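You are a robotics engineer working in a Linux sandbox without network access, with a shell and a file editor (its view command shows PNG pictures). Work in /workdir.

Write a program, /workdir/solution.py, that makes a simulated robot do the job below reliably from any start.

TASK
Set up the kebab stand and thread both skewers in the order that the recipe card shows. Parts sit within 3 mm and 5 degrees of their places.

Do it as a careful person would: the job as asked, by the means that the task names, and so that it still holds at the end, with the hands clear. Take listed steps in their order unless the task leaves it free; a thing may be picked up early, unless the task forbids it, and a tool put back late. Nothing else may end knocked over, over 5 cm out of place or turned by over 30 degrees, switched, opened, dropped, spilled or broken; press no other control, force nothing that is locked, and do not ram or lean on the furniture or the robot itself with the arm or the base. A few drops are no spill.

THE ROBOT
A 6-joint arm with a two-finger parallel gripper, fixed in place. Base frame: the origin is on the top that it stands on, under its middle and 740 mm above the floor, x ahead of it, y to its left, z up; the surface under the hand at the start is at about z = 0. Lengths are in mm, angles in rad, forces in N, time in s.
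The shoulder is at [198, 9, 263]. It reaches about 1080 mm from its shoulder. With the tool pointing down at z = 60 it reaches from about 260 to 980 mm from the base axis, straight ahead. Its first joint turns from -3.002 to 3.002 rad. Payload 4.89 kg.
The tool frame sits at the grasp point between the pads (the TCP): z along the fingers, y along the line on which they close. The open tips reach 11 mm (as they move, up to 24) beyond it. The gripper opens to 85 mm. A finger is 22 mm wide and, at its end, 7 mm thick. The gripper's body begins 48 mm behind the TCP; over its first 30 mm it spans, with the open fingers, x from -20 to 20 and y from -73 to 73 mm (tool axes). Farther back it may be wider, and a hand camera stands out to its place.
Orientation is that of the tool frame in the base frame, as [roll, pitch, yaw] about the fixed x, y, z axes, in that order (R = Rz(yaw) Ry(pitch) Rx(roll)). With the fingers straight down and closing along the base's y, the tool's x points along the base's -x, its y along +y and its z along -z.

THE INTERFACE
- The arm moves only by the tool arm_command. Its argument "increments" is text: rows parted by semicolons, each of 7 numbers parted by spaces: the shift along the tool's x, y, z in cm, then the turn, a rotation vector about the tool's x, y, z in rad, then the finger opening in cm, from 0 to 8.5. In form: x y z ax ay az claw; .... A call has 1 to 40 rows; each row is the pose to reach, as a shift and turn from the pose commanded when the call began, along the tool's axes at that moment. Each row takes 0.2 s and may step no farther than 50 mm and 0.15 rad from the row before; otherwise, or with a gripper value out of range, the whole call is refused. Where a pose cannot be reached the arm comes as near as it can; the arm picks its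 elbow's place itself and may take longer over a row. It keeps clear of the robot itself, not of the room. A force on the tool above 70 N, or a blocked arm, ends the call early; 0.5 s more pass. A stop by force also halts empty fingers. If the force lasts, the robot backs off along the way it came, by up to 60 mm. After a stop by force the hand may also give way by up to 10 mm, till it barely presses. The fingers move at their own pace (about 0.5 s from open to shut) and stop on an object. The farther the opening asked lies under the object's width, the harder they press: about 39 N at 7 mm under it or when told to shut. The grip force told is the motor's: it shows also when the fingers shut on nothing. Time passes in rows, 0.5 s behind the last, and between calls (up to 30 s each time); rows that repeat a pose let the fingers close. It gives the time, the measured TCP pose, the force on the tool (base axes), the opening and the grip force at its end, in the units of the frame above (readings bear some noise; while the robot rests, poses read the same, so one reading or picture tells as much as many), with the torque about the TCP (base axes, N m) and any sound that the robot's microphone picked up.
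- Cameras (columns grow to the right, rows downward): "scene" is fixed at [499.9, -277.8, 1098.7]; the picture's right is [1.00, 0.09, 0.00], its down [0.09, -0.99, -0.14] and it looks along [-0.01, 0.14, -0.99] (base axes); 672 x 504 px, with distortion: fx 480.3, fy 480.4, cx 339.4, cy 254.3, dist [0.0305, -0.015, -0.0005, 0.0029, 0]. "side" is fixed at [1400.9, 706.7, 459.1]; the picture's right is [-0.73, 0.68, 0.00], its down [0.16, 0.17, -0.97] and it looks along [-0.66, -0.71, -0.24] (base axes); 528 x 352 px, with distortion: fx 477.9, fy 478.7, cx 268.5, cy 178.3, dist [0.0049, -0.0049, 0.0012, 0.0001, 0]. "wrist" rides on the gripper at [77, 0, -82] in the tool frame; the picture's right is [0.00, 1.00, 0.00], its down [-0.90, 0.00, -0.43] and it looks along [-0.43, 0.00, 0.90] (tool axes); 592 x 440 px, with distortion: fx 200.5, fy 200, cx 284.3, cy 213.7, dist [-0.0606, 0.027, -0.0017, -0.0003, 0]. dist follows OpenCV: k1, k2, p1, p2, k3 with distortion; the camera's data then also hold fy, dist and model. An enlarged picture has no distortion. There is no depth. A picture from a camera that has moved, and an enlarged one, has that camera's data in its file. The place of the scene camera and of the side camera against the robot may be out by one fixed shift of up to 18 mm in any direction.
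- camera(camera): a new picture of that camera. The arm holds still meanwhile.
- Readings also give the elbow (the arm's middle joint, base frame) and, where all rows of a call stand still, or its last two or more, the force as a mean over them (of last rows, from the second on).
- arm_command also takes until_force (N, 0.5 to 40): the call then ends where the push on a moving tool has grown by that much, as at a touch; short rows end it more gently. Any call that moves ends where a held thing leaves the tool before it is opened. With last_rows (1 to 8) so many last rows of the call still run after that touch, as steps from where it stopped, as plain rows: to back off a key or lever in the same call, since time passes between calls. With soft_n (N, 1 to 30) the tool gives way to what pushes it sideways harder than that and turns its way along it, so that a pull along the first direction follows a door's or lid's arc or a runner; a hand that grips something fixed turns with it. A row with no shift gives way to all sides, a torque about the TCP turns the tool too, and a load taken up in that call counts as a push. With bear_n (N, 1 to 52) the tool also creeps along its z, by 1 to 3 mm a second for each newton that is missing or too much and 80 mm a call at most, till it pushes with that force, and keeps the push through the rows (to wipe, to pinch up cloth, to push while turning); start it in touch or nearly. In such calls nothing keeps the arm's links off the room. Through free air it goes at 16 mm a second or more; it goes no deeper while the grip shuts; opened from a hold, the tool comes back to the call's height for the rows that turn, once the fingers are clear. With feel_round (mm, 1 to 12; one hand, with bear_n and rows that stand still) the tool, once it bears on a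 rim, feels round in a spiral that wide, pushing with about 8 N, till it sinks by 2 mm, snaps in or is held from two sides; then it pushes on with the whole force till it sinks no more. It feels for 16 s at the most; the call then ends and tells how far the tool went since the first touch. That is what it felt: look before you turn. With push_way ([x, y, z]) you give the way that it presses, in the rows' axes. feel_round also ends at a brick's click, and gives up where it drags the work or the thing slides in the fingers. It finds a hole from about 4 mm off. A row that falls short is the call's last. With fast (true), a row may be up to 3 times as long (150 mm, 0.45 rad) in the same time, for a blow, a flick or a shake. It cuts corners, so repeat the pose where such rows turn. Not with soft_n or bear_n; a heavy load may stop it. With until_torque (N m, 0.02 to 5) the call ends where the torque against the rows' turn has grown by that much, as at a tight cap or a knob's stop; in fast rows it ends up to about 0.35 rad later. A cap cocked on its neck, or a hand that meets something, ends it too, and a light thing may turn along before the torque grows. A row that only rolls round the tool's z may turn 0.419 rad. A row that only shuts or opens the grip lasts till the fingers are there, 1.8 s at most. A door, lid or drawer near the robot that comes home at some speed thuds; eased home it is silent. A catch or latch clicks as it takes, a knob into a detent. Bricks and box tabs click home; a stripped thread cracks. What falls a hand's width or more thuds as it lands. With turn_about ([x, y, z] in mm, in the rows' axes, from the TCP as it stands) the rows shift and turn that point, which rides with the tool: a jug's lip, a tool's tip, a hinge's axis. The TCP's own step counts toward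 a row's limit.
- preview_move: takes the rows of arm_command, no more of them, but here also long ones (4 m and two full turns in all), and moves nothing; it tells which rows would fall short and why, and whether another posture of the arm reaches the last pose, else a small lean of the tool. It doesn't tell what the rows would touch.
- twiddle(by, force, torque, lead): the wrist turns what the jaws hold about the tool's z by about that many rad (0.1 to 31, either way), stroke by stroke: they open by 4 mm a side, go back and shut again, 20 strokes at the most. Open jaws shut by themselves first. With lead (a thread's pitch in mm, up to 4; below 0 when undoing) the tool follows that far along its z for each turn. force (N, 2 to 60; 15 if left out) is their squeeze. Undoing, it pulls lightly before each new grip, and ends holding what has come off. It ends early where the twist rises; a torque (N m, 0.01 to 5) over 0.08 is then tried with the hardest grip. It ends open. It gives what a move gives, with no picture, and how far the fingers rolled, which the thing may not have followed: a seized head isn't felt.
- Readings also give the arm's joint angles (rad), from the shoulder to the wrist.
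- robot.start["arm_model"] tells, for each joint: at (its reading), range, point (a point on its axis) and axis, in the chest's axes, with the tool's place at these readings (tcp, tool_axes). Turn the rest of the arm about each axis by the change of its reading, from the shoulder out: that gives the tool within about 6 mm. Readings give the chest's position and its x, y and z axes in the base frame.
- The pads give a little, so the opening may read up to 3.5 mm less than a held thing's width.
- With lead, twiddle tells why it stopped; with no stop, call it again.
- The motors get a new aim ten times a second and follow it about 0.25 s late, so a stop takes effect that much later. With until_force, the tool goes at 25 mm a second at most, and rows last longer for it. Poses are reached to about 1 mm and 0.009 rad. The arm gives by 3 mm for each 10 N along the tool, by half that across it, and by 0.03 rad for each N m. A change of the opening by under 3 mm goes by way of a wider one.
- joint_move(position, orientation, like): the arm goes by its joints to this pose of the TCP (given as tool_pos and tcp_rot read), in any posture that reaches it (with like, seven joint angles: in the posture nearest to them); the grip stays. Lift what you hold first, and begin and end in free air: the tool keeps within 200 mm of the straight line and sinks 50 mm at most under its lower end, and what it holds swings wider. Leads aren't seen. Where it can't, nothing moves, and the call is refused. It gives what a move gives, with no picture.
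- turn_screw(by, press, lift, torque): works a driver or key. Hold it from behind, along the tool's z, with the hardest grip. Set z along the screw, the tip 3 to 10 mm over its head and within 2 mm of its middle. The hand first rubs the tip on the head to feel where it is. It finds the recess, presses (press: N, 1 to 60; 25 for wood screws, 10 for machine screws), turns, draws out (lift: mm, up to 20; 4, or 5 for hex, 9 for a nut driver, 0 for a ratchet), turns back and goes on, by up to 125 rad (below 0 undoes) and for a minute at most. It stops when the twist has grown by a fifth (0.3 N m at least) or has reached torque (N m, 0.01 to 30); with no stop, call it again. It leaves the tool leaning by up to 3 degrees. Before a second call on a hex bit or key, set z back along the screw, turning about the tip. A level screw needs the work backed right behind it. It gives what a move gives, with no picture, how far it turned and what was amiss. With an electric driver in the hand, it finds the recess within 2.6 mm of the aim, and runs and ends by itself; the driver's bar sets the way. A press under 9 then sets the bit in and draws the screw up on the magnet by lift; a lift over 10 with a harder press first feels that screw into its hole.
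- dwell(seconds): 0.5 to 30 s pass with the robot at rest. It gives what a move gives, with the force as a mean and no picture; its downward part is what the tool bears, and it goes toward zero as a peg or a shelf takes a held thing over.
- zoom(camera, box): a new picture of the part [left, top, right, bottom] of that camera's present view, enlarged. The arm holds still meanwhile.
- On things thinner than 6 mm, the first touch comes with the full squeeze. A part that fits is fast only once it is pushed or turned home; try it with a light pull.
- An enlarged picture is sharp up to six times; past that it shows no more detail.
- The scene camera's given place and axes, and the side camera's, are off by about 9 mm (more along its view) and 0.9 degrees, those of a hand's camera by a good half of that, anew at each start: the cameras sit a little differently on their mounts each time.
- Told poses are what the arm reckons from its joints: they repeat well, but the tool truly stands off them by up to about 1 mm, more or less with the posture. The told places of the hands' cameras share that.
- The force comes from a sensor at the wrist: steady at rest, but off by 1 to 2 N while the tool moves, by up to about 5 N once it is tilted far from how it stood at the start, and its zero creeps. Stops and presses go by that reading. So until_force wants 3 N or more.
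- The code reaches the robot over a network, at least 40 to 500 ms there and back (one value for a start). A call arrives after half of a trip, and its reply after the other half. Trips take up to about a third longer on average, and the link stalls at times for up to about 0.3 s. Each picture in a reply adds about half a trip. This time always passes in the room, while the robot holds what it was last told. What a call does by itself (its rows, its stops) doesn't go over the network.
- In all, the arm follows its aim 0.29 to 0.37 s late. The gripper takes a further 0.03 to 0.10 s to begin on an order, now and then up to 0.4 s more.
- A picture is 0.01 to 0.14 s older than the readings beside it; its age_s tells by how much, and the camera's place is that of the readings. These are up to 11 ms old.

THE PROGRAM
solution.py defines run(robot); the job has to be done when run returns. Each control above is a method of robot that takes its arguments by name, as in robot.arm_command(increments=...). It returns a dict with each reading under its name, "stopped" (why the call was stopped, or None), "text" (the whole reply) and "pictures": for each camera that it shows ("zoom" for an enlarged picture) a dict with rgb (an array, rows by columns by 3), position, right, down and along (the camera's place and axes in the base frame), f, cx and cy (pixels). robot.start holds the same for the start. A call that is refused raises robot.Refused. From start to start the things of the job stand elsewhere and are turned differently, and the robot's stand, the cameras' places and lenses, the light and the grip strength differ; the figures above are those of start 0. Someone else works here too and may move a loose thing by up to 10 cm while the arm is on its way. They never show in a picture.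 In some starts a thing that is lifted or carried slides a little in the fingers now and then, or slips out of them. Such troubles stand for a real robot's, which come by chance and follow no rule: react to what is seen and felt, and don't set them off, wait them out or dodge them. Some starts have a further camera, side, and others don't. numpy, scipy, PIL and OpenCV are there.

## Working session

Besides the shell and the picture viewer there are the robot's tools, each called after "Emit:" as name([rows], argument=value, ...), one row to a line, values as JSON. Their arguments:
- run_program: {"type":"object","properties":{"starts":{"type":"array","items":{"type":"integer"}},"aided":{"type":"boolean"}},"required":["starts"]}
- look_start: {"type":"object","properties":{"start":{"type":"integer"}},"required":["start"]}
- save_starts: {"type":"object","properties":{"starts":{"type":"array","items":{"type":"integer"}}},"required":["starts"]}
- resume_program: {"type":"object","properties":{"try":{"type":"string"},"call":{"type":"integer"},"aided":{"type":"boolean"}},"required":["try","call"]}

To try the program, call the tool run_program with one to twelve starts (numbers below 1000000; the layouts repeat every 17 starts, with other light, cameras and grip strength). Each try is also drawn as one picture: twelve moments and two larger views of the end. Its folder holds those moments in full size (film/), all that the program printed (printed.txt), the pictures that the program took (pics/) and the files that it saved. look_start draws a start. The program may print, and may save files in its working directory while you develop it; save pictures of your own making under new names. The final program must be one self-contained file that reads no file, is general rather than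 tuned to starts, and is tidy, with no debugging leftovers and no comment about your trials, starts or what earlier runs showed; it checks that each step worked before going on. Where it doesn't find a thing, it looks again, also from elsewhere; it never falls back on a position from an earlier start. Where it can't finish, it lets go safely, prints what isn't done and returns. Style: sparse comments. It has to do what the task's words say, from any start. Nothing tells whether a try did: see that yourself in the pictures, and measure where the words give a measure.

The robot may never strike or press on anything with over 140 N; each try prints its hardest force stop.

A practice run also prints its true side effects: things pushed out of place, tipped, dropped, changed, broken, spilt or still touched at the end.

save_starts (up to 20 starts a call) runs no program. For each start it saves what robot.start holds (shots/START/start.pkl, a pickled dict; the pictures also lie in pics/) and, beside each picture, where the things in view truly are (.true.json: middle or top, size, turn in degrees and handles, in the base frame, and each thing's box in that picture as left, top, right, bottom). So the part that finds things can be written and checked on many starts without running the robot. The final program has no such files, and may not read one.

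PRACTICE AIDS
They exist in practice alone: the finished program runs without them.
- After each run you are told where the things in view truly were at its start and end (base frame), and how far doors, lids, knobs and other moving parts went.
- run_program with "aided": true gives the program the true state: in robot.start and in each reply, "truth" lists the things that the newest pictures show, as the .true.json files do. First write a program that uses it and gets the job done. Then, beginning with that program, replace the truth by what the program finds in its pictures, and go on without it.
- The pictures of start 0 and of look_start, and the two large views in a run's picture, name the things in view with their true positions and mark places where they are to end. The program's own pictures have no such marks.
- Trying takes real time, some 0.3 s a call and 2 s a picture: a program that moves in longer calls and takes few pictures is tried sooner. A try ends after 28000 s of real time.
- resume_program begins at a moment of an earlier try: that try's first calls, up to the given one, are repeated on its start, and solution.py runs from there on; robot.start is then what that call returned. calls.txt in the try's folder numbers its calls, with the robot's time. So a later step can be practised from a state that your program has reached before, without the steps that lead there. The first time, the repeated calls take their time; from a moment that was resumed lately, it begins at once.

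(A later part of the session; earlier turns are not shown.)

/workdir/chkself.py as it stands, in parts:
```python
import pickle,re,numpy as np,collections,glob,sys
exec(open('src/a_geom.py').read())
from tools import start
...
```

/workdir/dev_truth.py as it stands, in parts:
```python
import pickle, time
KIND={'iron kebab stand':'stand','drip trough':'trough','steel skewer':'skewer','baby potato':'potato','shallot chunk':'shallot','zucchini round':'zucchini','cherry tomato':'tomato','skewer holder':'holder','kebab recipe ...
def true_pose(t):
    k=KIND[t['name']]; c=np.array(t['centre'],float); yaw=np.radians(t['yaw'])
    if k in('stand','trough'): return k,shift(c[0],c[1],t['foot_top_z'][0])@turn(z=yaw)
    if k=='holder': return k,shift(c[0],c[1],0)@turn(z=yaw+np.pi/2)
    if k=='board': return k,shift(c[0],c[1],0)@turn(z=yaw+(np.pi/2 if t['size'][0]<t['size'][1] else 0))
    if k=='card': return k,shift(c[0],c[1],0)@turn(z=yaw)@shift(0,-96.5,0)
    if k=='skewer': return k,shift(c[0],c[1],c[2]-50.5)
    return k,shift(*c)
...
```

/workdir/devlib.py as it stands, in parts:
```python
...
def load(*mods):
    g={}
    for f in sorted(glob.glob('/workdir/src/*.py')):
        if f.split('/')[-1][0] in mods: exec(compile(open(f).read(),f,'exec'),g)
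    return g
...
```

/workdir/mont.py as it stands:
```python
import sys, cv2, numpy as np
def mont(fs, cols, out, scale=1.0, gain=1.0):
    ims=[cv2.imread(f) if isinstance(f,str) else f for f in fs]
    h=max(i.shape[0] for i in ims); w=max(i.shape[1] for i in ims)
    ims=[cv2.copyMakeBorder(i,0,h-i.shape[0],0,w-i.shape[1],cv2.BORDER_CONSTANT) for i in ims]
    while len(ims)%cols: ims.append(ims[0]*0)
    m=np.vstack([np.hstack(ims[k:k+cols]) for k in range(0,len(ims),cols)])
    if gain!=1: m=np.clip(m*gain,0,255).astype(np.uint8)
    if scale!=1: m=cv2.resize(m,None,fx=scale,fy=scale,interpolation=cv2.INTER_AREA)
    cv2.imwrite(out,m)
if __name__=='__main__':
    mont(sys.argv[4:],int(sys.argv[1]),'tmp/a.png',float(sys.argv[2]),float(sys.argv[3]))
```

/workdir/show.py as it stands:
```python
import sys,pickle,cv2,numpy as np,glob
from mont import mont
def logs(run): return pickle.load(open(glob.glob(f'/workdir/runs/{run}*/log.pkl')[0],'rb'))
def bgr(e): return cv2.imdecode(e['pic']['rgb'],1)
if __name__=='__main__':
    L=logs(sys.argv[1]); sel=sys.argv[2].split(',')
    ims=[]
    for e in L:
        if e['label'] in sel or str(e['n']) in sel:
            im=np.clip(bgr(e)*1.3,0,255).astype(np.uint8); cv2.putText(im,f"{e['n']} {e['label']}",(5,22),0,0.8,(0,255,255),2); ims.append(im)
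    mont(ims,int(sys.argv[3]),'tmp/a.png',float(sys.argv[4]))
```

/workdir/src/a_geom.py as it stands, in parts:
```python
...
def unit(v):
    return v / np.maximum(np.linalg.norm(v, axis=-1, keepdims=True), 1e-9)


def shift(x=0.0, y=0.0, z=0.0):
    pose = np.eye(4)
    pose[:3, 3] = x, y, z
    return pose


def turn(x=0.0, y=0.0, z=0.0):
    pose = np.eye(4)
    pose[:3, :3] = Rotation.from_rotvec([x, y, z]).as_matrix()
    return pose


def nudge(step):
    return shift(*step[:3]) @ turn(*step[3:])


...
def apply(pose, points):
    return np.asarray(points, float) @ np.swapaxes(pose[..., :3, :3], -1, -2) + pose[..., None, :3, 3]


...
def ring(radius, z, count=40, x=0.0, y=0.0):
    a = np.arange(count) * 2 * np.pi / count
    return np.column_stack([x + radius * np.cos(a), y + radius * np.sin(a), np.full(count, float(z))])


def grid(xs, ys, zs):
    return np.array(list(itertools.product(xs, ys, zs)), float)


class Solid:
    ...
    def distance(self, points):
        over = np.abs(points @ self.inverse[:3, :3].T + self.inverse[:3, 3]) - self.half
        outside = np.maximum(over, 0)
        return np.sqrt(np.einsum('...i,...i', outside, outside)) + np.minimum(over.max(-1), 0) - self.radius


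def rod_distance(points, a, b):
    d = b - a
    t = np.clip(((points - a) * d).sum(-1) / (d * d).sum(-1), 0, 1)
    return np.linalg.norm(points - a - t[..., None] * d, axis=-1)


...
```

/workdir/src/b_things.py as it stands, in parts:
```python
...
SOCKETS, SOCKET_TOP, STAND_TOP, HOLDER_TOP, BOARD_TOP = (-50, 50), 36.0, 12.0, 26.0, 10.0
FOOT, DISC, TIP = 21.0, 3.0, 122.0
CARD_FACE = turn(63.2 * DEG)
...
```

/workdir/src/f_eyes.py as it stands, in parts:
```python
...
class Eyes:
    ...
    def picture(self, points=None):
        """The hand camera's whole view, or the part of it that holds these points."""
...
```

View /workdir/tmp/a.png

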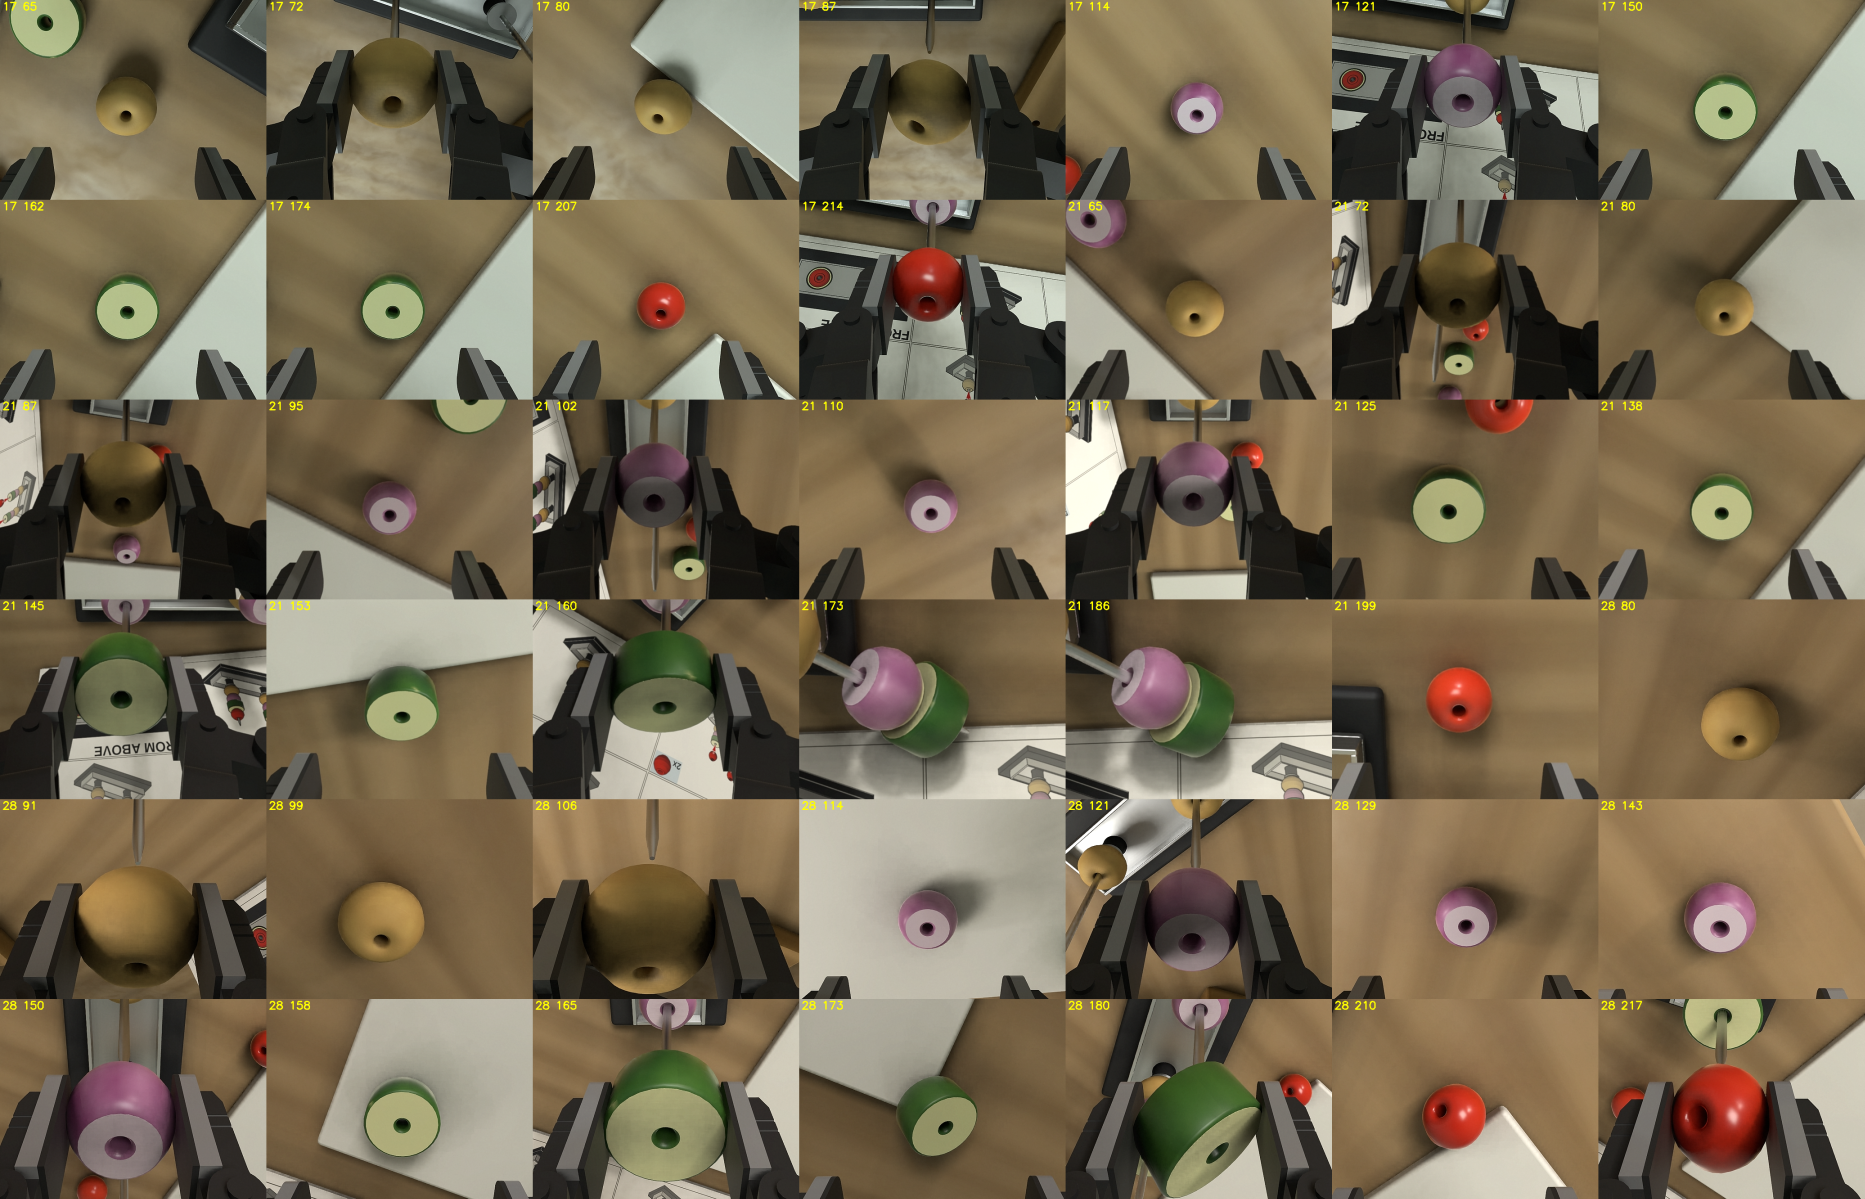

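```bash
cd /workdir
python - <<'E'
from show import *
for r in ['012_start22','013_start17','013_start26','013_start21']:
    L=logs(r); print(r)
    for e in L[:34]:
        im=cv2.GaussianBlur(bgr(e).astype(np.float32),(0,0),1.5)+4
        l=np.log(im); F=np.stack([l[...,1],l[...,2]-l[...,1],l[...,0]-l[...,1]],-1)[::3,::3].reshape(-1,3)
        m=np.array([.17,-.33])
        for s in (.15,.1,.06,.05,.05,.05):
            k=np.linalg.norm(F[:,1:]-m,axis=1)<s
            if k.sum(): m=np.median(F[k,1:],0)
        print('  ',e['n'],e['label'],m.round(3),np.exp(np.median(F[k,0])).round(0),k.mean().round(2),'mean',im.mean().round(0), 'f',round(e['pic']['f']), e['pic'].get('age_s'))
print(L[5]['truth'][:3]); print(L[5]['pic'].keys())
E
```

```text
012_start22
   3 survey [ 0.119 -0.246] 40.0 0.22 mean 87.0 f 200 0.046
   5 survey [ 0.249 -0.454] 91.0 0.27 mean 87.0 f 200 0.042
   6 scene [ 0.153 -0.355] 91.0 0.33 mean 89.0 f 676 0.044
   8 calib [ 0.252 -0.437] 103.0 0.43 mean 77.0 f 731 0.045
   9 calibwide [ 0.121 -0.247] 55.0 0.24 mean 95.0 f 200 0.03
   11 calib [ 0.247 -0.42 ] 110.0 0.46 mean 101.0 f 397 0.028
   13 calib [ 0.253 -0.442] 107.0 0.62 mean 94.0 f 539 0.046
   14 calibwide [ 0.252 -0.449] 97.0 0.39 mean 90.0 f 200 0.046
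   16 calib [ 0.257 -0.443] 106.0 0.45 mean 106.0 f 393 0.029
   18 card [ 0.248 -0.455] 93.0 0.21 mean 134.0 f 366 0.039
   20 hoverwide [ 0.195 -0.344] 29.0 0.19 mean 75.0 f 200 0.039
   21 hover [ 0.243 -0.424] 96.0 0.4 mean 102.0 f 325 0.039
   27 align [ 0.248 -0.429] 93.0 0.4 mean 96.0 f 269 0.045
   32 seated [ 0.249 -0.429] 92.0 0.44 mean 96.0 f 326 0.045
   35 hoverwide [ 0.212 -0.37 ] 40.0 0.23 mean 73.0 f 200 0.022
   36 hover [ 0.255 -0.454] 75.0 0.37 mean 61.0 f 752 0.046
   42 align [ 0.254 -0.446] 103.0 0.45 mean 93.0 f 391 0.025
   43 held [ 0.253 -0.445] 111.0 0.48 mean 95.0 f 1158 0.039
   48 seated [ 0.232 -0.384] 122.0 0.32 mean 98.0 f 688 0.041
   50 hoverwide [ 0.178 -0.314] 111.0 0.19 mean 79.0 f 200 0.027
   51 hover [ 0.241 -0.49 ] 55.0 0.45 mean 54.0 f 704 0.027
   59 align [ 0.253 -0.44 ] 115.0 0.45 mean 102.0 f 484 0.024
   60 held [ 0.259 -0.459] 97.0 0.47 mean 88.0 f 1032 0.034
   65 seated [ 0.262 -0.452] 96.0 0.4 mean 86.0 f 856 0.043
   67 hoverwide [ 0.255 -0.445] 96.0 0.32 mean 98.0 f 200 0.03
   68 hover [ 0.262 -0.458] 83.0 0.65 mean 85.0 f 648 0.053
   74 align [ 0.255 -0.446] 103.0 0.5 mean 94.0 f 405 0.022
   75 held [ 0.118 -0.188] 45.0 0.3 mean 95.0 f 668 0.042
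   80 seated [ 0.253 -0.442] 104.0 0.51 mean 90.0 f 796 0.031
   82 hoverwide [ 0.25  -0.452] 86.0 0.42 mean 72.0 f 200 0.033
   83 hover [ 0.255 -0.458] 90.0 0.85 mean 89.0 f 877 0.044
   89 align [ 0.253 -0.445] 103.0 0.5 mean 106.0 f 288 0.048
   90 held [ 0.111 -0.185] 47.0 0.36 mean 93.0 f 823 0.048
   95 seated [ 0.26  -0.452] 94.0 0.57 mean 83.0 f 868 0.034
013_start17
   3 survey [ 0.114 -0.342] 84.0 0.26 mean 71.0 f 200 0.056
   5 survey [ 0.116 -0.346] 75.0 0.28 mean 67.0 f 200 0.026
   6 scene [ 0.163 -0.315] 89.0 0.45 mean 89.0 f 578 0.032
   8 calib [ 0.112 -0.335] 79.0 0.39 mean 78.0 f 480 0.05
   9 calibwide [ 0.112 -0.343] 79.0 0.32 mean 79.0 f 200 0.053
   11 calib [ 0.115 -0.335] 79.0 0.39 mean 74.0 f 432 0.056
   13 calib [ 0.116 -0.338] 78.0 0.56 mean 68.0 f 498 0.056
   14 calibwide [ 0.114 -0.332] 80.0 0.26 mean 80.0 f 200 0.025
   16 calib [ 0.106 -0.319] 78.0 0.33 mean 70.0 f 454 0.037
   18 card [ 0.114 -0.345] 74.0 0.19 mean 108.0 f 436 0.047
   20 hoverwide [ 0.119 -0.335] 96.0 0.43 mean 75.0 f 200 0.033
   21 hover [ 0.119 -0.337] 92.0 0.57 mean 84.0 f 355 0.043
   27 align [ 0.095 -0.27 ] 96.0 0.23 mean 66.0 f 270 0.024
   32 seated [ 0.109 -0.326] 84.0 0.33 mean 71.0 f 357 0.037
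   34 hoverwide [ 0.108 -0.347] 75.0 0.4 mean 59.0 f 200 0.055
   35 hover [ 0.107 -0.353] 64.0 0.66 mean 55.0 f 754 0.044
   41 align [ 0.095 -0.274] 85.0 0.36 mean 77.0 f 345 0.054
   42 held [ 0.12  -0.343] 77.0 0.35 mean 58.0 f 1081 0.033
   47 seated [ 0.116 -0.336] 75.0 0.43 mean 66.0 f 946 0.033
   49 hoverwide [ 0.11  -0.349] 68.0 0.39 mean 58.0 f 200 0.044
   50 hover [ 0.115 -0.339] 77.0 0.58 mean 63.0 f 745 0.033
   56 align [ 0.112 -0.332] 79.0 0.31 mean 67.0 f 588 0.031
   57 held [ 0.087 -0.262] 81.0 0.21 mean 72.0 f 1060 0.054
   62 seated [ 0.098 -0.293] 85.0 0.31 mean 72.0 f 927 0.031
   64 hoverwide [ 0.111 -0.332] 74.0 0.27 mean 78.0 f 200 0.033
   65 hover [ 0.107 -0.301] 86.0 0.42 mean 80.0 f 648 0.042
   71 align [ 0.109 -0.335] 79.0 0.35 mean 70.0 f 420 0.039
   72 held [ 0.074 -0.217] 105.0 0.33 mean 64.0 f 672 0.042
   77 seated [ 0.079 -0.227] 100.0 0.27 mean 78.0 f 868 0.028
   79 hoverwide [ 0.12  -0.334] 96.0 0.36 mean 86.0 f 200 0.047
   80 hover [ 0.086 -0.242] 102.0 0.36 mean 105.0 f 620 0.046
   86 align [ 0.114 -0.329] 87.0 0.32 mean 69.0 f 454 0.052
   87 held [ 0.089 -0.265] 85.0 0.28 mean 61.0 f 676 0.031
   94 survey [ 0.114 -0.337] 80.0 0.15 mean 77.0 f 200 0.056
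013_start26
   3 survey [ 0.12  -0.311] 97.0 0.25 mean 89.0 f 200 0.038
   5 survey [ 0.121 -0.31 ] 103.0 0.31 mean 92.0 f 200 0.032
   6 scene [ 0.148 -0.329] 96.0 0.25 mean 94.0 f 410 0.057
   8 calib [ 0.125 -0.302] 117.0 0.71 mean 100.0 f 496 0.045
   9 calibwide [ 0.123 -0.3  ] 127.0 0.35 mean 109.0 f 200 0.045
   11 calib [ 0.124 -0.297] 113.0 0.44 mean 100.0 f 417 0.047
   13 calib [ 0.126 -0.306] 106.0 0.62 mean 92.0 f 496 0.044
   14 calibwide [ 0.124 -0.308] 110.0 0.32 mean 90.0 f 200 0.04
   16 calib [ 0.122 -0.301] 108.0 0.62 mean 83.0 f 526 0.02
   18 card [ 0.118 -0.314] 98.0 0.22 mean 137.0 f 338 0.045
   20 hoverwide [ 0.12  -0.297] 115.0 0.34 mean 95.0 f 200 0.022
   21 hover [ 0.122 -0.306] 106.0 0.5 mean 102.0 f 353 0.045
   27 align [ 0.119 -0.315] 81.0 0.29 mean 88.0 f 269 0.019
   32 seated [ 0.123 -0.311] 95.0 0.36 mean 94.0 f 355 0.03
   35 hoverwide [ 0.118 -0.316] 98.0 0.41 mean 69.0 f 200 0.035
   36 hover [ 0.109 -0.269] 99.0 0.35 mean 86.0 f 852 0.034
   43 align [ 0.121 -0.292] 103.0 0.41 mean 106.0 f 370 0.034
   44 held [ 0.116 -0.26 ] 124.0 0.28 mean 123.0 f 1191 0.046
   49 seated [ 0.121 -0.296] 113.0 0.29 mean 123.0 f 730 0.029
   51 hoverwide [ 0.112 -0.322] 72.0 0.41 mean 62.0 f 200 0.02
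   52 hover [ 0.111 -0.321] 73.0 0.62 mean 68.0 f 870 0.02
   58 align [ 0.124 -0.3  ] 118.0 0.55 mean 107.0 f 436 0.035
   59 held [ 0.123 -0.306] 102.0 0.28 mean 88.0 f 1189 0.034
   64 seated [ 0.124 -0.301] 111.0 0.48 mean 99.0 f 858 0.033
   66 hoverwide [ 0.124 -0.31 ] 107.0 0.47 mean 89.0 f 200 0.048
   67 hover [ 0.128 -0.315] 100.0 0.79 mean 99.0 f 877 0.047
   73 align [ 0.124 -0.306] 116.0 0.59 mean 98.0 f 440 0.049
   74 held [ 0.122 -0.312] 99.0 0.4 mean 81.0 f 829 0.025
   79 seated [ 0.123 -0.305] 100.0 0.44 mean 87.0 f 868 0.031
   81 hoverwide [ 0.117 -0.307] 107.0 0.44 mean 96.0 f 200 0.03
   82 hover [ 0.119 -0.315] 96.0 0.84 mean 97.0 f 650 0.029
   88 align [ 0.123 -0.309] 100.0 0.37 mean 98.0 f 270 0.027
   89 held [ 0.129 -0.312] 107.0 0.4 mean 64.0 f 743 0.027
   94 seated [ 0.122 -0.304] 113.0 0.51 mean 101.0 f 764 0.03
013_start21
   3 survey [ 0.169 -0.353] 80.0 0.31 mean 71.0 f 200 0.039
   5 survey [ 0.171 -0.352] 81.0 0.28 mean 75.0 f 200 0.031
   6 scene [ 0.131 -0.324] 83.0 0.28 mean 91.0 f 600 0.048
   8 calib [ 0.171 -0.348] 74.0 0.42 mean 78.0 f 476 0.037
   9 calibwide [ 0.169 -0.353] 71.0 0.3 mean 81.0 f 200 0.021
   11 calib [ 0.173 -0.347] 79.0 0.42 mean 73.0 f 446 0.051
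   13 calib [ 0.174 -0.349] 71.0 0.43 mean 72.0 f 501 0.027
   14 calibwide [ 0.172 -0.349] 73.0 0.33 mean 76.0 f 200 0.044
   16 calib [ 0.17  -0.343] 72.0 0.44 mean 70.0 f 471 0.032
   18 card [ 0.17  -0.353] 69.0 0.23 mean 109.0 f 448 0.034
   20 hoverwide [ 0.176 -0.349] 80.0 0.41 mean 73.0 f 200 0.045
   21 hover [ 0.172 -0.348] 86.0 0.53 mean 85.0 f 358 0.049
   27 align [ 0.165 -0.334] 67.0 0.3 mean 59.0 f 270 0.02
   32 seated [ 0.166 -0.338] 71.0 0.37 mean 67.0 f 357 0.049
   34 hoverwide [ 0.165 -0.351] 68.0 0.34 mean 68.0 f 200 0.03
   35 hover [ 0.174 -0.354] 66.0 0.54 mean 62.0 f 836 0.021
   41 align [ 0.171 -0.347] 68.0 0.42 mean 63.0 f 517 0.05
   42 held [ 0.166 -0.341] 66.0 0.25 mean 61.0 f 1169 0.044
   47 seated [ 0.169 -0.346] 68.0 0.41 mean 64.0 f 946 0.038
   49 hoverwide [ 0.172 -0.359] 75.0 0.42 mean 58.0 f 200 0.031
   50 hover [ 0.168 -0.328] 72.0 0.49 mean 75.0 f 761 0.045
   56 align [ 0.169 -0.346] 66.0 0.29 mean 72.0 f 364 0.05
   57 held [ 0.179 -0.344] 80.0 0.43 mean 67.0 f 1122 0.044
   62 seated [ 0.169 -0.335] 81.0 0.55 mean 73.0 f 792 0.038
   64 hoverwide [ 0.171 -0.343] 80.0 0.39 mean 79.0 f 200 0.045
   65 hover [ 0.173 -0.325] 85.0 0.53 mean 87.0 f 627 0.026
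   71 align [ 0.168 -0.338] 75.0 0.35 mean 67.0 f 426 0.045
   72 held [ 0.171 -0.341] 80.0 0.35 mean 55.0 f 652 0.029
   77 seated [ 0.168 -0.343] 66.0 0.42 mean 60.0 f 940 0.035
   79 hoverwide [ 0.161 -0.354] 75.0 0.45 mean 75.0 f 200 0.022
   80 hover [ 0.163 -0.355] 74.0 0.53 mean 88.0 f 637 0.026
   86 align [ 0.172 -0.345] 67.0 0.31 mean 77.0 f 282 0.045
   87 held [ 0.179 -0.348] 76.0 0.33 mean 61.0 f 656 0.039
   92 seated [ 0.173 -0.341] 75.0 0.57 mean 67.0 f 940 0.035
[{'name': 'iron kebab stand', 'centre': [341.0, -365.0, 18.0], 'size': [200.0, 100.0, 36.0], 'yaw': -3.0, 'tilt': 0, 'foot_top_z': [0.0, 36.0]}, {'name': 'drip trough', 'centre': [496.0, -147.0, 9.0], 'size': [180.0, 58.0, 17.0], 'yaw': 62.0, 'tilt': 0, 'foot_top_z': [0.0, 17.0]}, {'name': 'steel skewer', 'centre': [278.0, -175.0, 77.0], 'size': [26.0, 26.0, 143.0], 'yaw': 164.0, 'tilt': 0, 'foot_top_z': [5.0, 148.0]}]
dict_keys(['position', 'right', 'down', 'along', 'f', 'cx', 'cy', 'age_s', 'rgb'])
```

```bash
cd /workdir && python - <<'E'
from show import *
ims=[]
for r in ['013_start20','013_start26']:
    L=logs(r)
    for e in [e for e in L if e['label']=='calib'][:3]+[e for e in L if e['label']=='seated'][:2]+[e for e in L if e['label']=='align'][:1]:
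        im=bgr(e); im=(255*(im/255.)**0.65).astype(np.uint8); cv2.putText(im,r[-2:]+' %d'%e['n'],(5,22),0,0.8,(0,255,255),2); ims.append(im)
mont(ims,3,'tmp/a.png',1.0,1.0)
E
```

```text
(no output)
```

View /workdir/tmp/a.png

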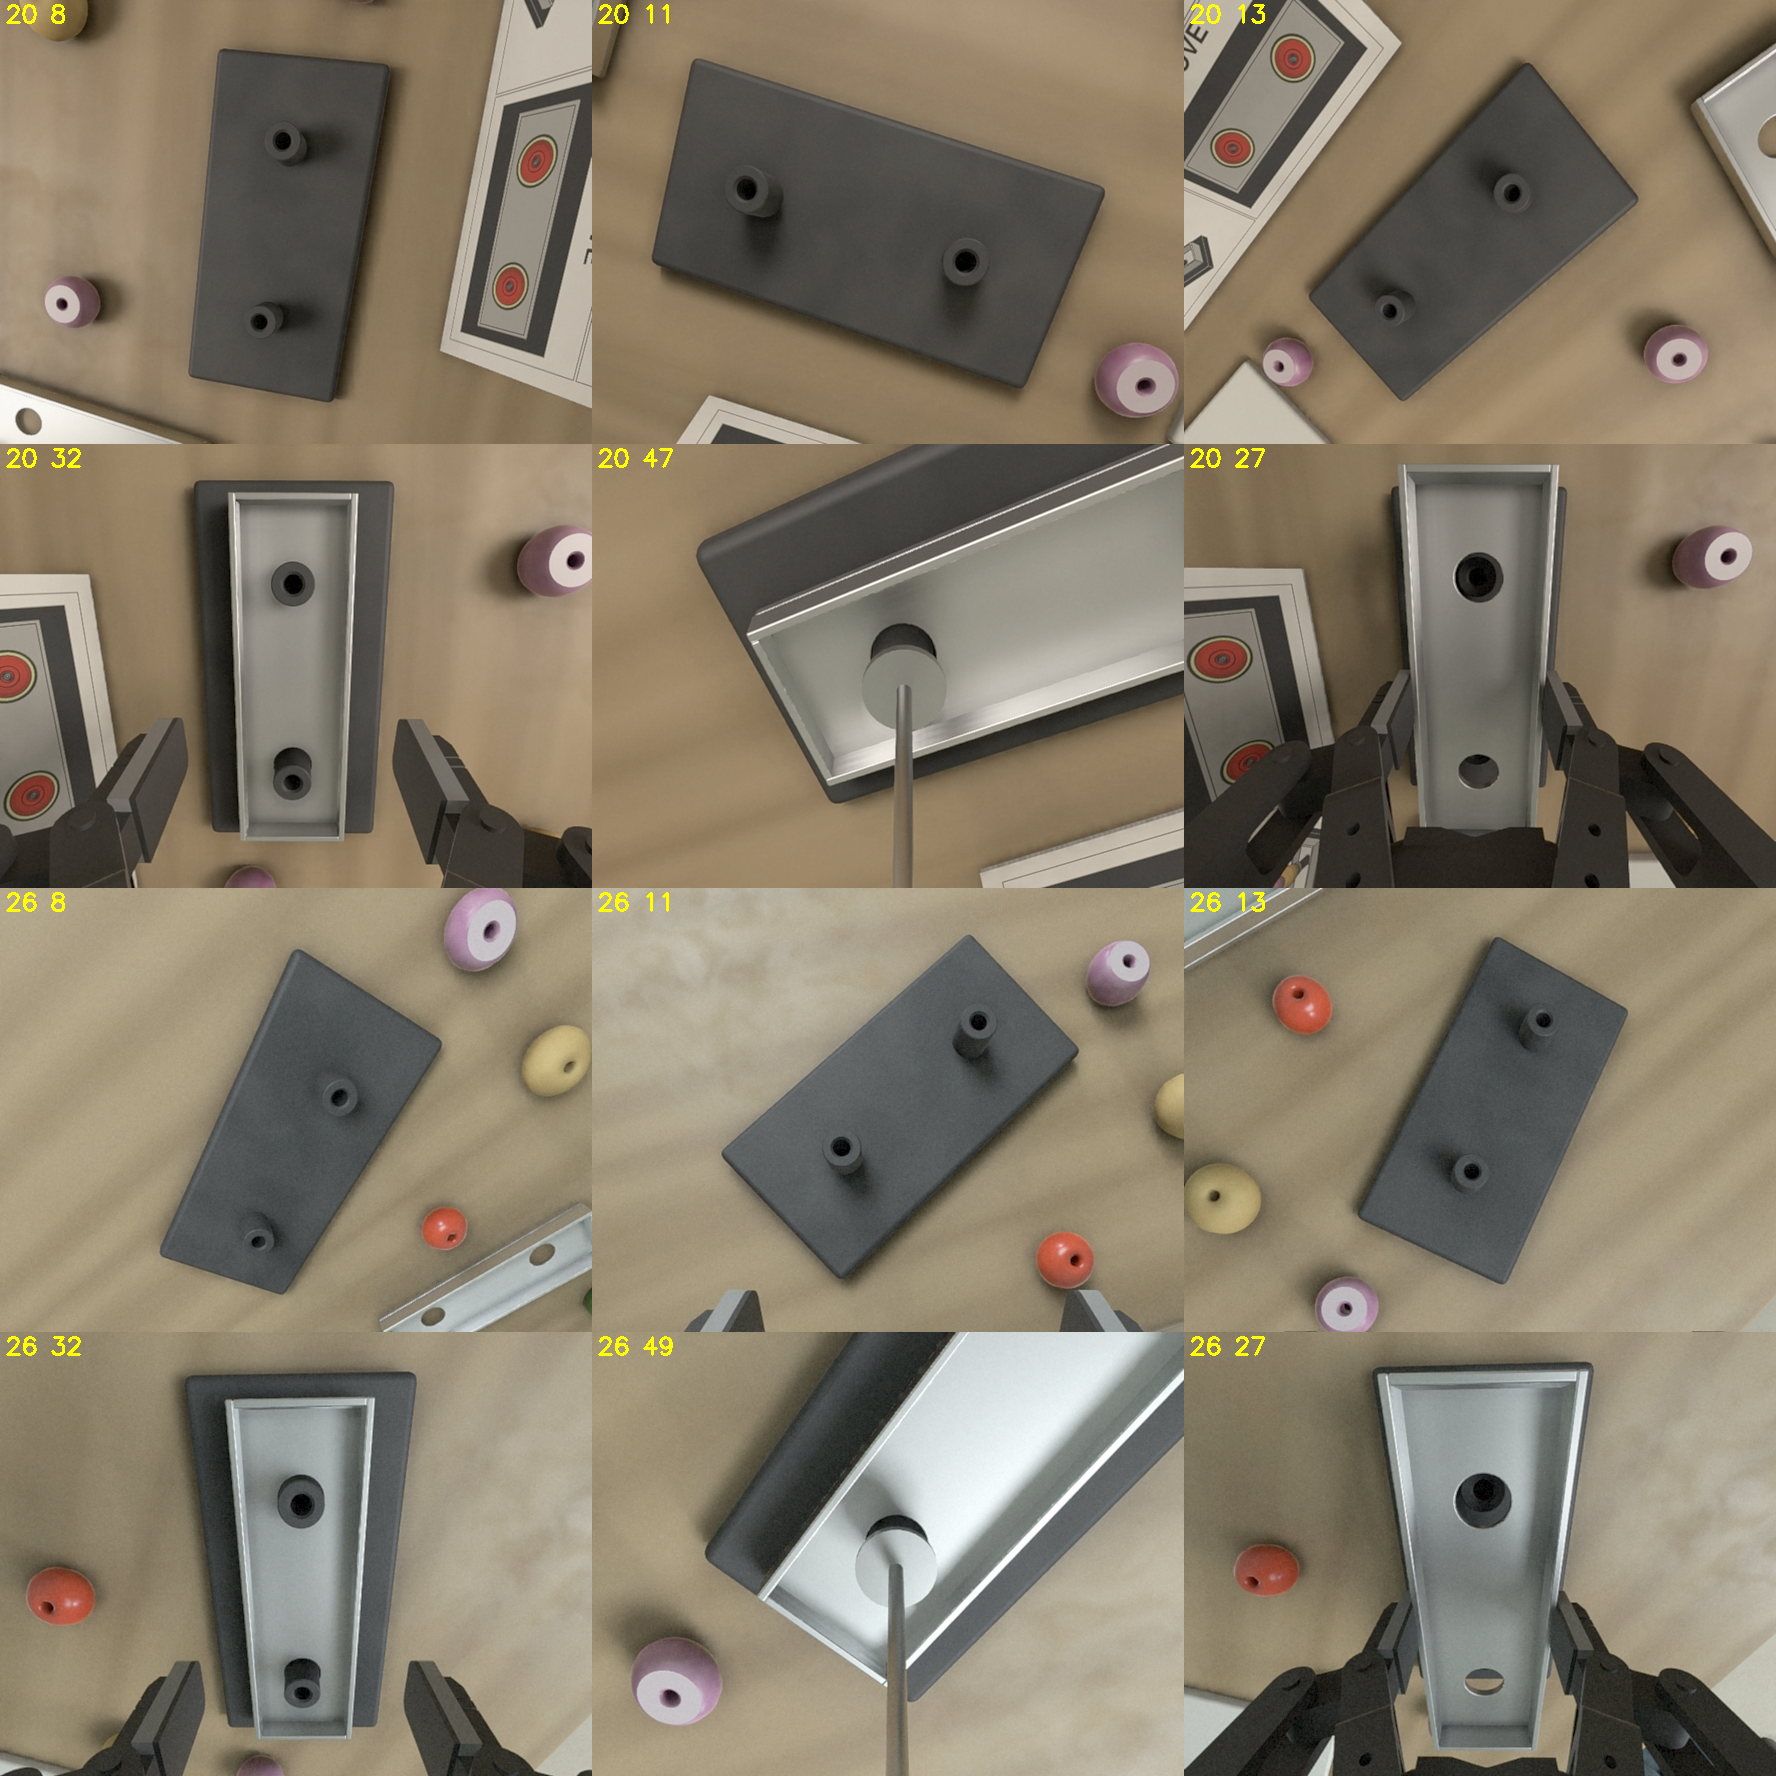

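```bash
cd /workdir && mkdir -p old && cp -r src old/src_ctx2 && cp dev_truth.py old/ && git init -q . 2>/dev/null; printf 'runs\nshots\ntmp\nstart0\npics\n__pycache__\n' > .gitignore; mv src/f_eyes.py src/h_eyes.py; mv src/g_job.py src/i_job.py
python - <<'E'
import re
s=open('src/a_geom.py').read()
s=s.replace('''        return np.sqrt(np.einsum('...i,...i', outside, outside)) + np.minimum(over.max(-1), 0) - self.radius
''','''        return np.sqrt(np.einsum('...i,...i', outside, outside)) + np.minimum(over.max(-1), 0) - self.radius

    def hides(self, points, eye):
        start, end = apply(self.inverse, points), apply(self.inverse, [eye])
        half = self.half + self.radius
        crossings = (np.array([[-half], [half]]) - start) / (end - start + 1e-9)
        return np.maximum(crossings.min(0).max(1), 0.01) < np.minimum(crossings.max(0).min(1), 1)
''')
open('src/a_geom.py','w').write(s)
E
cat > src/e_view.py <<'E'


# ---------------------------------------------------------------- pictures

def camera_pose(picture):
    pose = shift(*picture['position'])
    axes = np.column_stack([picture['right'], picture['down'], picture['along']])
    pose[:3, :3] = Rotation.from_matrix(axes).as_matrix()
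    return pose


def sample(image, pixels):
    flat = pixels.reshape(-1, 2).astype(np.float32)
    flat = np.resize(flat, (len(flat) // 1000 + 1, 1000, 2))
    values = cv2.remap(image, flat, None, cv2.INTER_LINEAR, borderMode=cv2.BORDER_REPLICATE)
    return values.reshape(-1, *image.shape[2:])[:pixels.size // 2].reshape(*pixels.shape[:-1], *image.shape[2:])


class View:
    """A picture without distortion, as log green, log red/green and log blue/green."""

    def __init__(self, picture, correction, robot_parts):
        rgb = np.asarray(picture['rgb'], np.float32)
        self.f, self.centre = picture['f'], np.array([picture['cx'], picture['cy']])
        self.size = np.array(rgb.shape[1::-1])
        self.covered = np.ones(rgb.shape[:2], np.float32)
        if 'dist' in picture:
            lens = np.array([[self.f, 0, picture['cx']], [0, picture['fy'], picture['cy']], [0, 0, 1]])
            ideal = np.array([[self.f, 0, picture['cx']], [0, self.f, picture['cy']], [0, 0, 1]])
            maps = cv2.initUndistortRectifyMap(lens, np.array(picture['dist'], float), None, ideal,
                                               rgb.shape[1::-1], cv2.CV_32FC1)
            rgb = cv2.remap(rgb, *maps, cv2.INTER_LINEAR, borderMode=cv2.BORDER_REPLICATE)
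            self.covered = cv2.remap(self.covered, *maps, cv2.INTER_NEAREST)
        self.covered[[0, 1, -2, -1]] = self.covered[:, [0, 1, -2, -1]] = 0
        red, green, blue = np.log(cv2.GaussianBlur(rgb, (0, 0), 0.8) + 6).transpose(2, 0, 1)
        self.colour = np.dstack([green, red - green, blue - green])
        self.told = camera_pose(picture)
        self.pose = self.told @ correction
        self.robot_parts = robot_parts

    def project(self, points, pose=None):
        pose = self.pose if pose is None else pose
        local = (np.asarray(points, float) - pose[:3, 3]) @ pose[:3, :3]
        return self.centre + self.f * local[..., :2] / np.maximum(local[..., 2:], 1.0)

    def shows(self, points, solids=()):
        shown = sample(self.covered, self.project(points)) > 0.99
        for solid in [*self.robot_parts, *solids]:
            shown &= ~solid.hides(points, self.pose[:3, 3])
        return shown
E
cat > src/f_fit.py <<'E'


# ---------------------------------------------------------------- measuring by edges

def block(x, y, low, high, radius):
    ball = radius * unit(grid(*[(-1, -0.4, 0.4, 1)] * 3))
    corners = grid((radius - x, x - radius), (radius - y, y - radius), (low + radius, high - radius))
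    return (corners[:, None] + ball).reshape(-1, 3)


def food_outline(profile, bore, face):
    top = profile[-1][1]
    parts = [(np.vstack([ring(r, side * z) for r, z in profile for side in (1, -1)]), 0, 60)]
    parts += [(ring(bore, side * top), side, 24) for side in (1, -1)]
    return parts + [(ring(face, side * top), side, 48) for side in (1, -1) if face]


# Each outline is the hull of some points, the face that it lies on (0: none) and a number of samples.
OUTLINES = {
    'stand': [(block(100, 50, 0, STAND_TOP, 3), 0, 150)] + [(ring(5, SOCKET_TOP, x=x), 1, 16) for x in SOCKETS],
    'trough': [(block(90, 29, 0, 17, 0.5), 0, 130)] + [(ring(11, 1, x=x), 0, 30) for x in SOCKETS],
    'holder': [(block(75, 25, 0, HOLDER_TOP, 4), 0, 100)],
    'board': [(block(140, 85, 0, BOARD_TOP, 3), 0, 100)],
    'card': [(apply(CARD_FACE, grid((-210, 210), (0, 297), (0,))), 0, 150)],
    'skewer': [(np.vstack([ring(13, 0), ring(13, DISC)]), 0, 48), (np.vstack([ring(2.5, 5), ring(2.5, TIP - 8)]), 0, 48)],
    'potato': food_outline([(19.5, 0), (18.8, 4), (16.5, 8), (12.5, 11.5), (8, 13.5), (4, 14)], 4, 0),
    'shallot': food_outline([(17.5, 0), (17, 4), (15.5, 8), (12, 12)], 4, 12),
    'zucchini': food_outline([(20, 0), (20, 8), (19, 10)], 4, 18.5),
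    'tomato': food_outline([(16, 0), (15.3, 4), (13, 8), (9, 11.7), (4.5, 13.5)], 4, 0),
}


def outline(view, parts, pose, others):
    """The points of a thing's outlines that the view shows, with their normals in the picture."""
    eye = apply(np.linalg.inv(pose), [view.pose[:3, 3]])[0]
    points, normals = [], []
    for cloud, face, count in parts:
        if face and face * unit(eye - cloud.mean(0))[2] < 0.2:
            continue
        pixels = view.project(apply(pose, cloud))
        loop = cv2.convexHull(pixels.astype(np.float32), returnPoints=False)[:, 0]
        loop = np.r_[loop, loop[0]]
        sides = np.diff(pixels[loop], axis=0)
        way = np.r_[0, np.linalg.norm(sides, axis=1).cumsum()]
        stops = (np.arange(count) + 0.5) * way[-1] / count
        points.append(np.column_stack([np.interp(stops, way, values) for values in cloud[loop].T]))
        normals.append(unit(sides[np.searchsorted(way, stops) - 1][:, ::-1] * [1, -1]))
    points, normals = np.vstack(points), np.vstack(normals)
    shown = view.shows(apply(pose, points), others)
    return points[shown], normals[shown]


def edges(view, pixels, normals, reach):
    """The strongest edges along each normal: their offsets in pixels, and strengths from 0 to 1."""
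    steps = np.arange(-int(reach) - 3, int(reach) + 4)
    along = pixels[:, None] + steps[:, None] * normals[:, None]
    across = np.array([-2, 0, 2])[:, None, None, None] * (normals[:, None, ::-1] * [1, -1])
    change = ndimage.gaussian_filter1d(sample(view.colour, along + across).mean(0), 0.9, axis=1, order=1)
    size = np.linalg.norm(change * [1, 2.5, 2.5], axis=2)
    before, here, after = size[:, 1:-3], size[:, 2:-2], size[:, 3:-1]
    offsets = steps[2:-2] + 0.5 * np.clip((after - before) / np.maximum(2 * here - before - after, 1e-6), -1, 1)
    peaks = here * ((here >= before) & (here > after))
    best = np.argsort(-peaks, axis=1)[:, :6]
    peaks = np.take_along_axis(peaks, best, 1) ** 2
    return np.take_along_axis(offsets, best, 1), peaks / (peaks + 0.04 ** 2) * (peaks / (peaks[:, :1] + 1e-9)) ** 0.15


def slopes(view, pose, points, normals):
    """How far each point moves along its normal with a step of the thing, and of the camera."""
    relative = np.linalg.inv(view.pose) @ pose
    local = apply(relative, points)
    push = np.column_stack([normals, -(normals * local[:, :2]).sum(1) / local[:, 2]]) * view.f / local[:, 2:]
    own = push @ relative[:3, :3]
    return np.hstack([own, np.cross(points, own)]), -np.hstack([push, np.cross(local, push)])


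class Fit:
    """Lays a thing's outlines on the edges of a picture.

    The doubt tells how far the pose may be off, along and about its own axes. The score is the share of
    the outlines that lies on edges.
    """

    def __init__(self, view, parts, pose, doubt, others=(), spreads=(1.0, 0.3, 0.1, 0.03)):
        self.view, self.pose, self.score, self.count = view, pose, 0.0, 0
        doubt, gone = np.array(doubt, float), np.zeros(6)
        guesses = np.random.default_rng(0).normal(size=(500, 6)) * (np.arange(500) > 0)[:, None]
        grain = max(0.6, 0.2 * view.f / np.linalg.norm(pose[:3, 3] - view.pose[:3, 3]))
        for spread in spreads:
            points, normals = outline(view, parts, self.pose, others)
            if len(points) < 16:
                self.score = 0.0
                return
            pixels = view.project(apply(self.pose, points))
            slope = slopes(view, self.pose, points, normals)[0] * doubt
            reach = min(2.5 * spread * np.linalg.norm(slope, axis=1).mean(), 70) + 4 * grain
            offsets, strengths = edges(view, pixels, normals, reach)

            def nearness(steps, slack):
                return strengths * np.exp(-0.5 * ((offsets - (steps @ slope.T)[..., None]) / slack) ** 2)

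            tries = spread * guesses[:500 if spread > 0.2 else 1]
            step = tries[np.argmax(nearness(tries, reach / 7).max(2).mean(1) - 0.01 * ((tries + gone) ** 2).sum(1))]
            for slack in np.geomspace(max(reach / 7, 1.5 * grain), max(reach / 20, 1.5 * grain), 8):
                shares = nearness(step, slack)
                shares /= shares.sum(1, keepdims=True) + 0.15
                weighted = slope.T * 0.15 / grain ** 2
                step = np.linalg.solve(weighted * shares.sum(1) @ slope + np.eye(6),
                                       weighted @ (shares * offsets).sum(1) - gone)
            gone += step
            self.pose = self.pose @ nudge(step * doubt)
            self.score, self.count = nearness(step, 2 * grain).max(1).mean(), len(points)
            self.points, self.normals, self.weights = points, normals, shares.sum(1)
            self.pixels = pixels + normals * ((shares * offsets).sum(1) / (self.weights + 1e-9))[:, None]


def hand_eye(fits):
    """The pose of a thing and the correction of the camera's mount that agree best with all fits."""
    doubt = np.array([30, 30, 0.7, 0.002, 0.002, 0.3, 6, 6, 6, 0.012, 0.012, 0.012])
    gone, start = np.zeros(12), fits[0].pose[:3]
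    start = shift(*start[:2, 3]) @ turn(z=np.arctan2(start[1, 0], start[0, 0]))
    for slack in (20, 5, 2, 1, 1, 1):
        pose, correction = start @ nudge(gone[:6] * doubt[:6]), nudge(gone[6:] * doubt[6:])
        normal, pull = np.eye(12), -gone
        for fit in fits:
            fit.view.pose = fit.view.told @ correction
            miss = ((fit.pixels - fit.view.project(apply(pose, fit.points))) * fit.normals).sum(1)
            slope = np.hstack(slopes(fit.view, pose, fit.points, fit.normals)) * doubt
            weighted = slope.T * 0.2 * fit.weights / (1 + (miss / slack) ** 2)
            normal, pull = normal + weighted @ slope, pull + weighted @ miss
        gone = gone + np.linalg.solve(normal, pull)
    return pose, correction
E
cat > vdev.py <<'E'
import numpy as np, cv2, pickle, glob, time
from devlib import load, true_pose, KIND
from show import logs, bgr
from mont import mont
np.set_printoptions(precision=2,suppress=True,linewidth=200)
g=load(*'abcdefg'); globals().update(g)
RUNS=['012_start22','013_start17','013_start20','013_start21','013_start25','013_start26','013_start28']
def mkview(e,C=np.eye(4)):
    p=dict(e['pic']); p['rgb']=bgr(e)[...,::-1]
    parts=g['hand_solids'](e['pose'],e['width']) if 'hand_solids' in g else []
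    v=g['View'](p,C,parts); v.e=e; return v
def truths(e,kind): return [(true_pose(g,t)[1],t) for t in e['truth'] if KIND[t['name']]==kind]
def img(v,gamma=0.7):
    G=v.colour[...,0]; im=np.exp(np.dstack([G+v.colour[...,2],G,G+v.colour[...,1]]))-6
    return np.ascontiguousarray((255*np.clip(im/255,0,1)**gamma).astype(np.uint8))
def draw(im,v,parts,pose,others=(),col=(0,255,0)):
    P,N=g['outline'](v,parts,pose,others)
    for p in v.project(g['apply'](pose,P)): cv2.circle(im,(int(round(p[0]*16)),int(round(p[1]*16))),14,col,-1,cv2.LINE_AA,4)
    return im
def calib(L,verbose=False):
    fits=[]
    for e in L:
        if e['label']=='calib':
            v=mkview(e); P=truths(e,'stand')[0][0]
            fits.append(g['Fit'](v,g['OUTLINES']['stand'],P,(8,8,6,.015,.015,.03)))
    S,C=g['hand_eye'](fits)
    if verbose:
        print('score',np.array([f.score for f in fits]),'stand err',g['step_between'](P,S)*[1,1,1,57,57,57],'C',g['step_between'](np.eye(4),C)*[1,1,1,57,57,57])
        for f in fits:
            miss=((f.pixels-f.view.project(g['apply'](S,f.points)))*f.normals).sum(1); k=f.weights>.5; sock=f.points[:,2]>30
            print('    rms %.2f mean plate %.2f sock %.2f'%(np.sqrt((miss[k]**2).mean()),miss[k&~sock].mean(),miss[k&sock].mean()),end='')
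        print()
    return S,C,fits
if __name__=='__main__':
    for r in RUNS:
        t=time.time(); print(r); S,C,fits=calib(logs(r),True)
E
python vdev.py
```

```text
012_start22
score [0.84 0.85 0.85 0.84] stand err [-0.79  1.07 -1.22  0.03  0.05  0.32] C [-0.13 -0.05 -0.61 -0.55 -0.7  -0.43]
    rms 0.70 mean plate 0.15 sock -1.20    rms 0.94 mean plate -0.16 sock -1.88    rms 1.06 mean plate -0.57 sock -1.55    rms 0.47 mean plate 0.15 sock -0.67
013_start17
score [0.88 0.87 0.91 0.92] stand err [-0.48 -0.98  0.03 -0.01  0.    0.28] C [ 2.69  5.71 -7.93  0.25 -0.02 -0.15]
    rms 0.55 mean plate 0.20 sock -0.95    rms 0.58 mean plate 0.14 sock -0.95    rms 0.41 mean plate -0.32 sock -0.21    rms 0.48 mean plate -0.09 sock -0.16
013_start20
score [0.83 0.86 0.87 0.9 ] stand err [-1.33  0.   -0.18 -0.04 -0.02 -0.06] C [ 2.56  3.82 -1.32  0.3  -0.17 -0.03]
    rms 0.59 mean plate 0.26 sock -0.94    rms 0.45 mean plate 0.10 sock -0.25    rms 0.55 mean plate -0.10 sock -1.27    rms 0.58 mean plate -0.19 sock -0.05
013_start21
score [0.85 0.83 0.88 0.86] stand err [-1.17 -0.6  -0.11  0.04  0.03  0.46] C [  4.     2.48 -11.23   0.05   0.02  -0.26]
    rms 0.57 mean plate 0.22 sock -0.86    rms 0.59 mean plate 0.26 sock -0.66    rms 0.50 mean plate -0.27 sock -0.23    rms 0.56 mean plate -0.17 sock -1.06
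013_start25
score [0.87 0.85 0.9  0.9 ] stand err [-0.43 -1.06  0.54  0.02  0.02  0.26] C [ 1.22  0.41  1.27 -0.08  0.33 -0.11]
    rms 0.51 mean plate 0.22 sock -0.66    rms 0.55 mean plate 0.14 sock -1.12    rms 0.43 mean plate -0.26 sock -0.12    rms 0.53 mean plate -0.12 sock -0.27
013_start26
score [0.89 0.86 0.87 0.87] stand err [-0.16 -0.62 -0.85 -0.08  0.03  0.6 ] C [-0.68 -0.67 -1.46 -0.59 -0.85 -0.03]
    rms 0.82 mean plate -0.16 sock -0.23    rms 0.84 mean plate 0.35 sock -0.33    rms 0.62 mean plate -0.13 sock -1.41    rms 0.68 mean plate -0.16 sock -0.47
013_start28
score [0.88 0.91 0.88 0.89] stand err [ 0.44  1.02 -0.43  0.02  0.   -0.47] C [ 2.81 -3.34 13.47  0.15 -0.08  0.09]
    rms 0.63 mean plate 0.11 sock -0.80    rms 0.56 mean plate -0.06 sock -0.98    rms 0.62 mean plate -0.20 sock -1.23    rms 0.70 mean plate 0.11 sock -0.66
```

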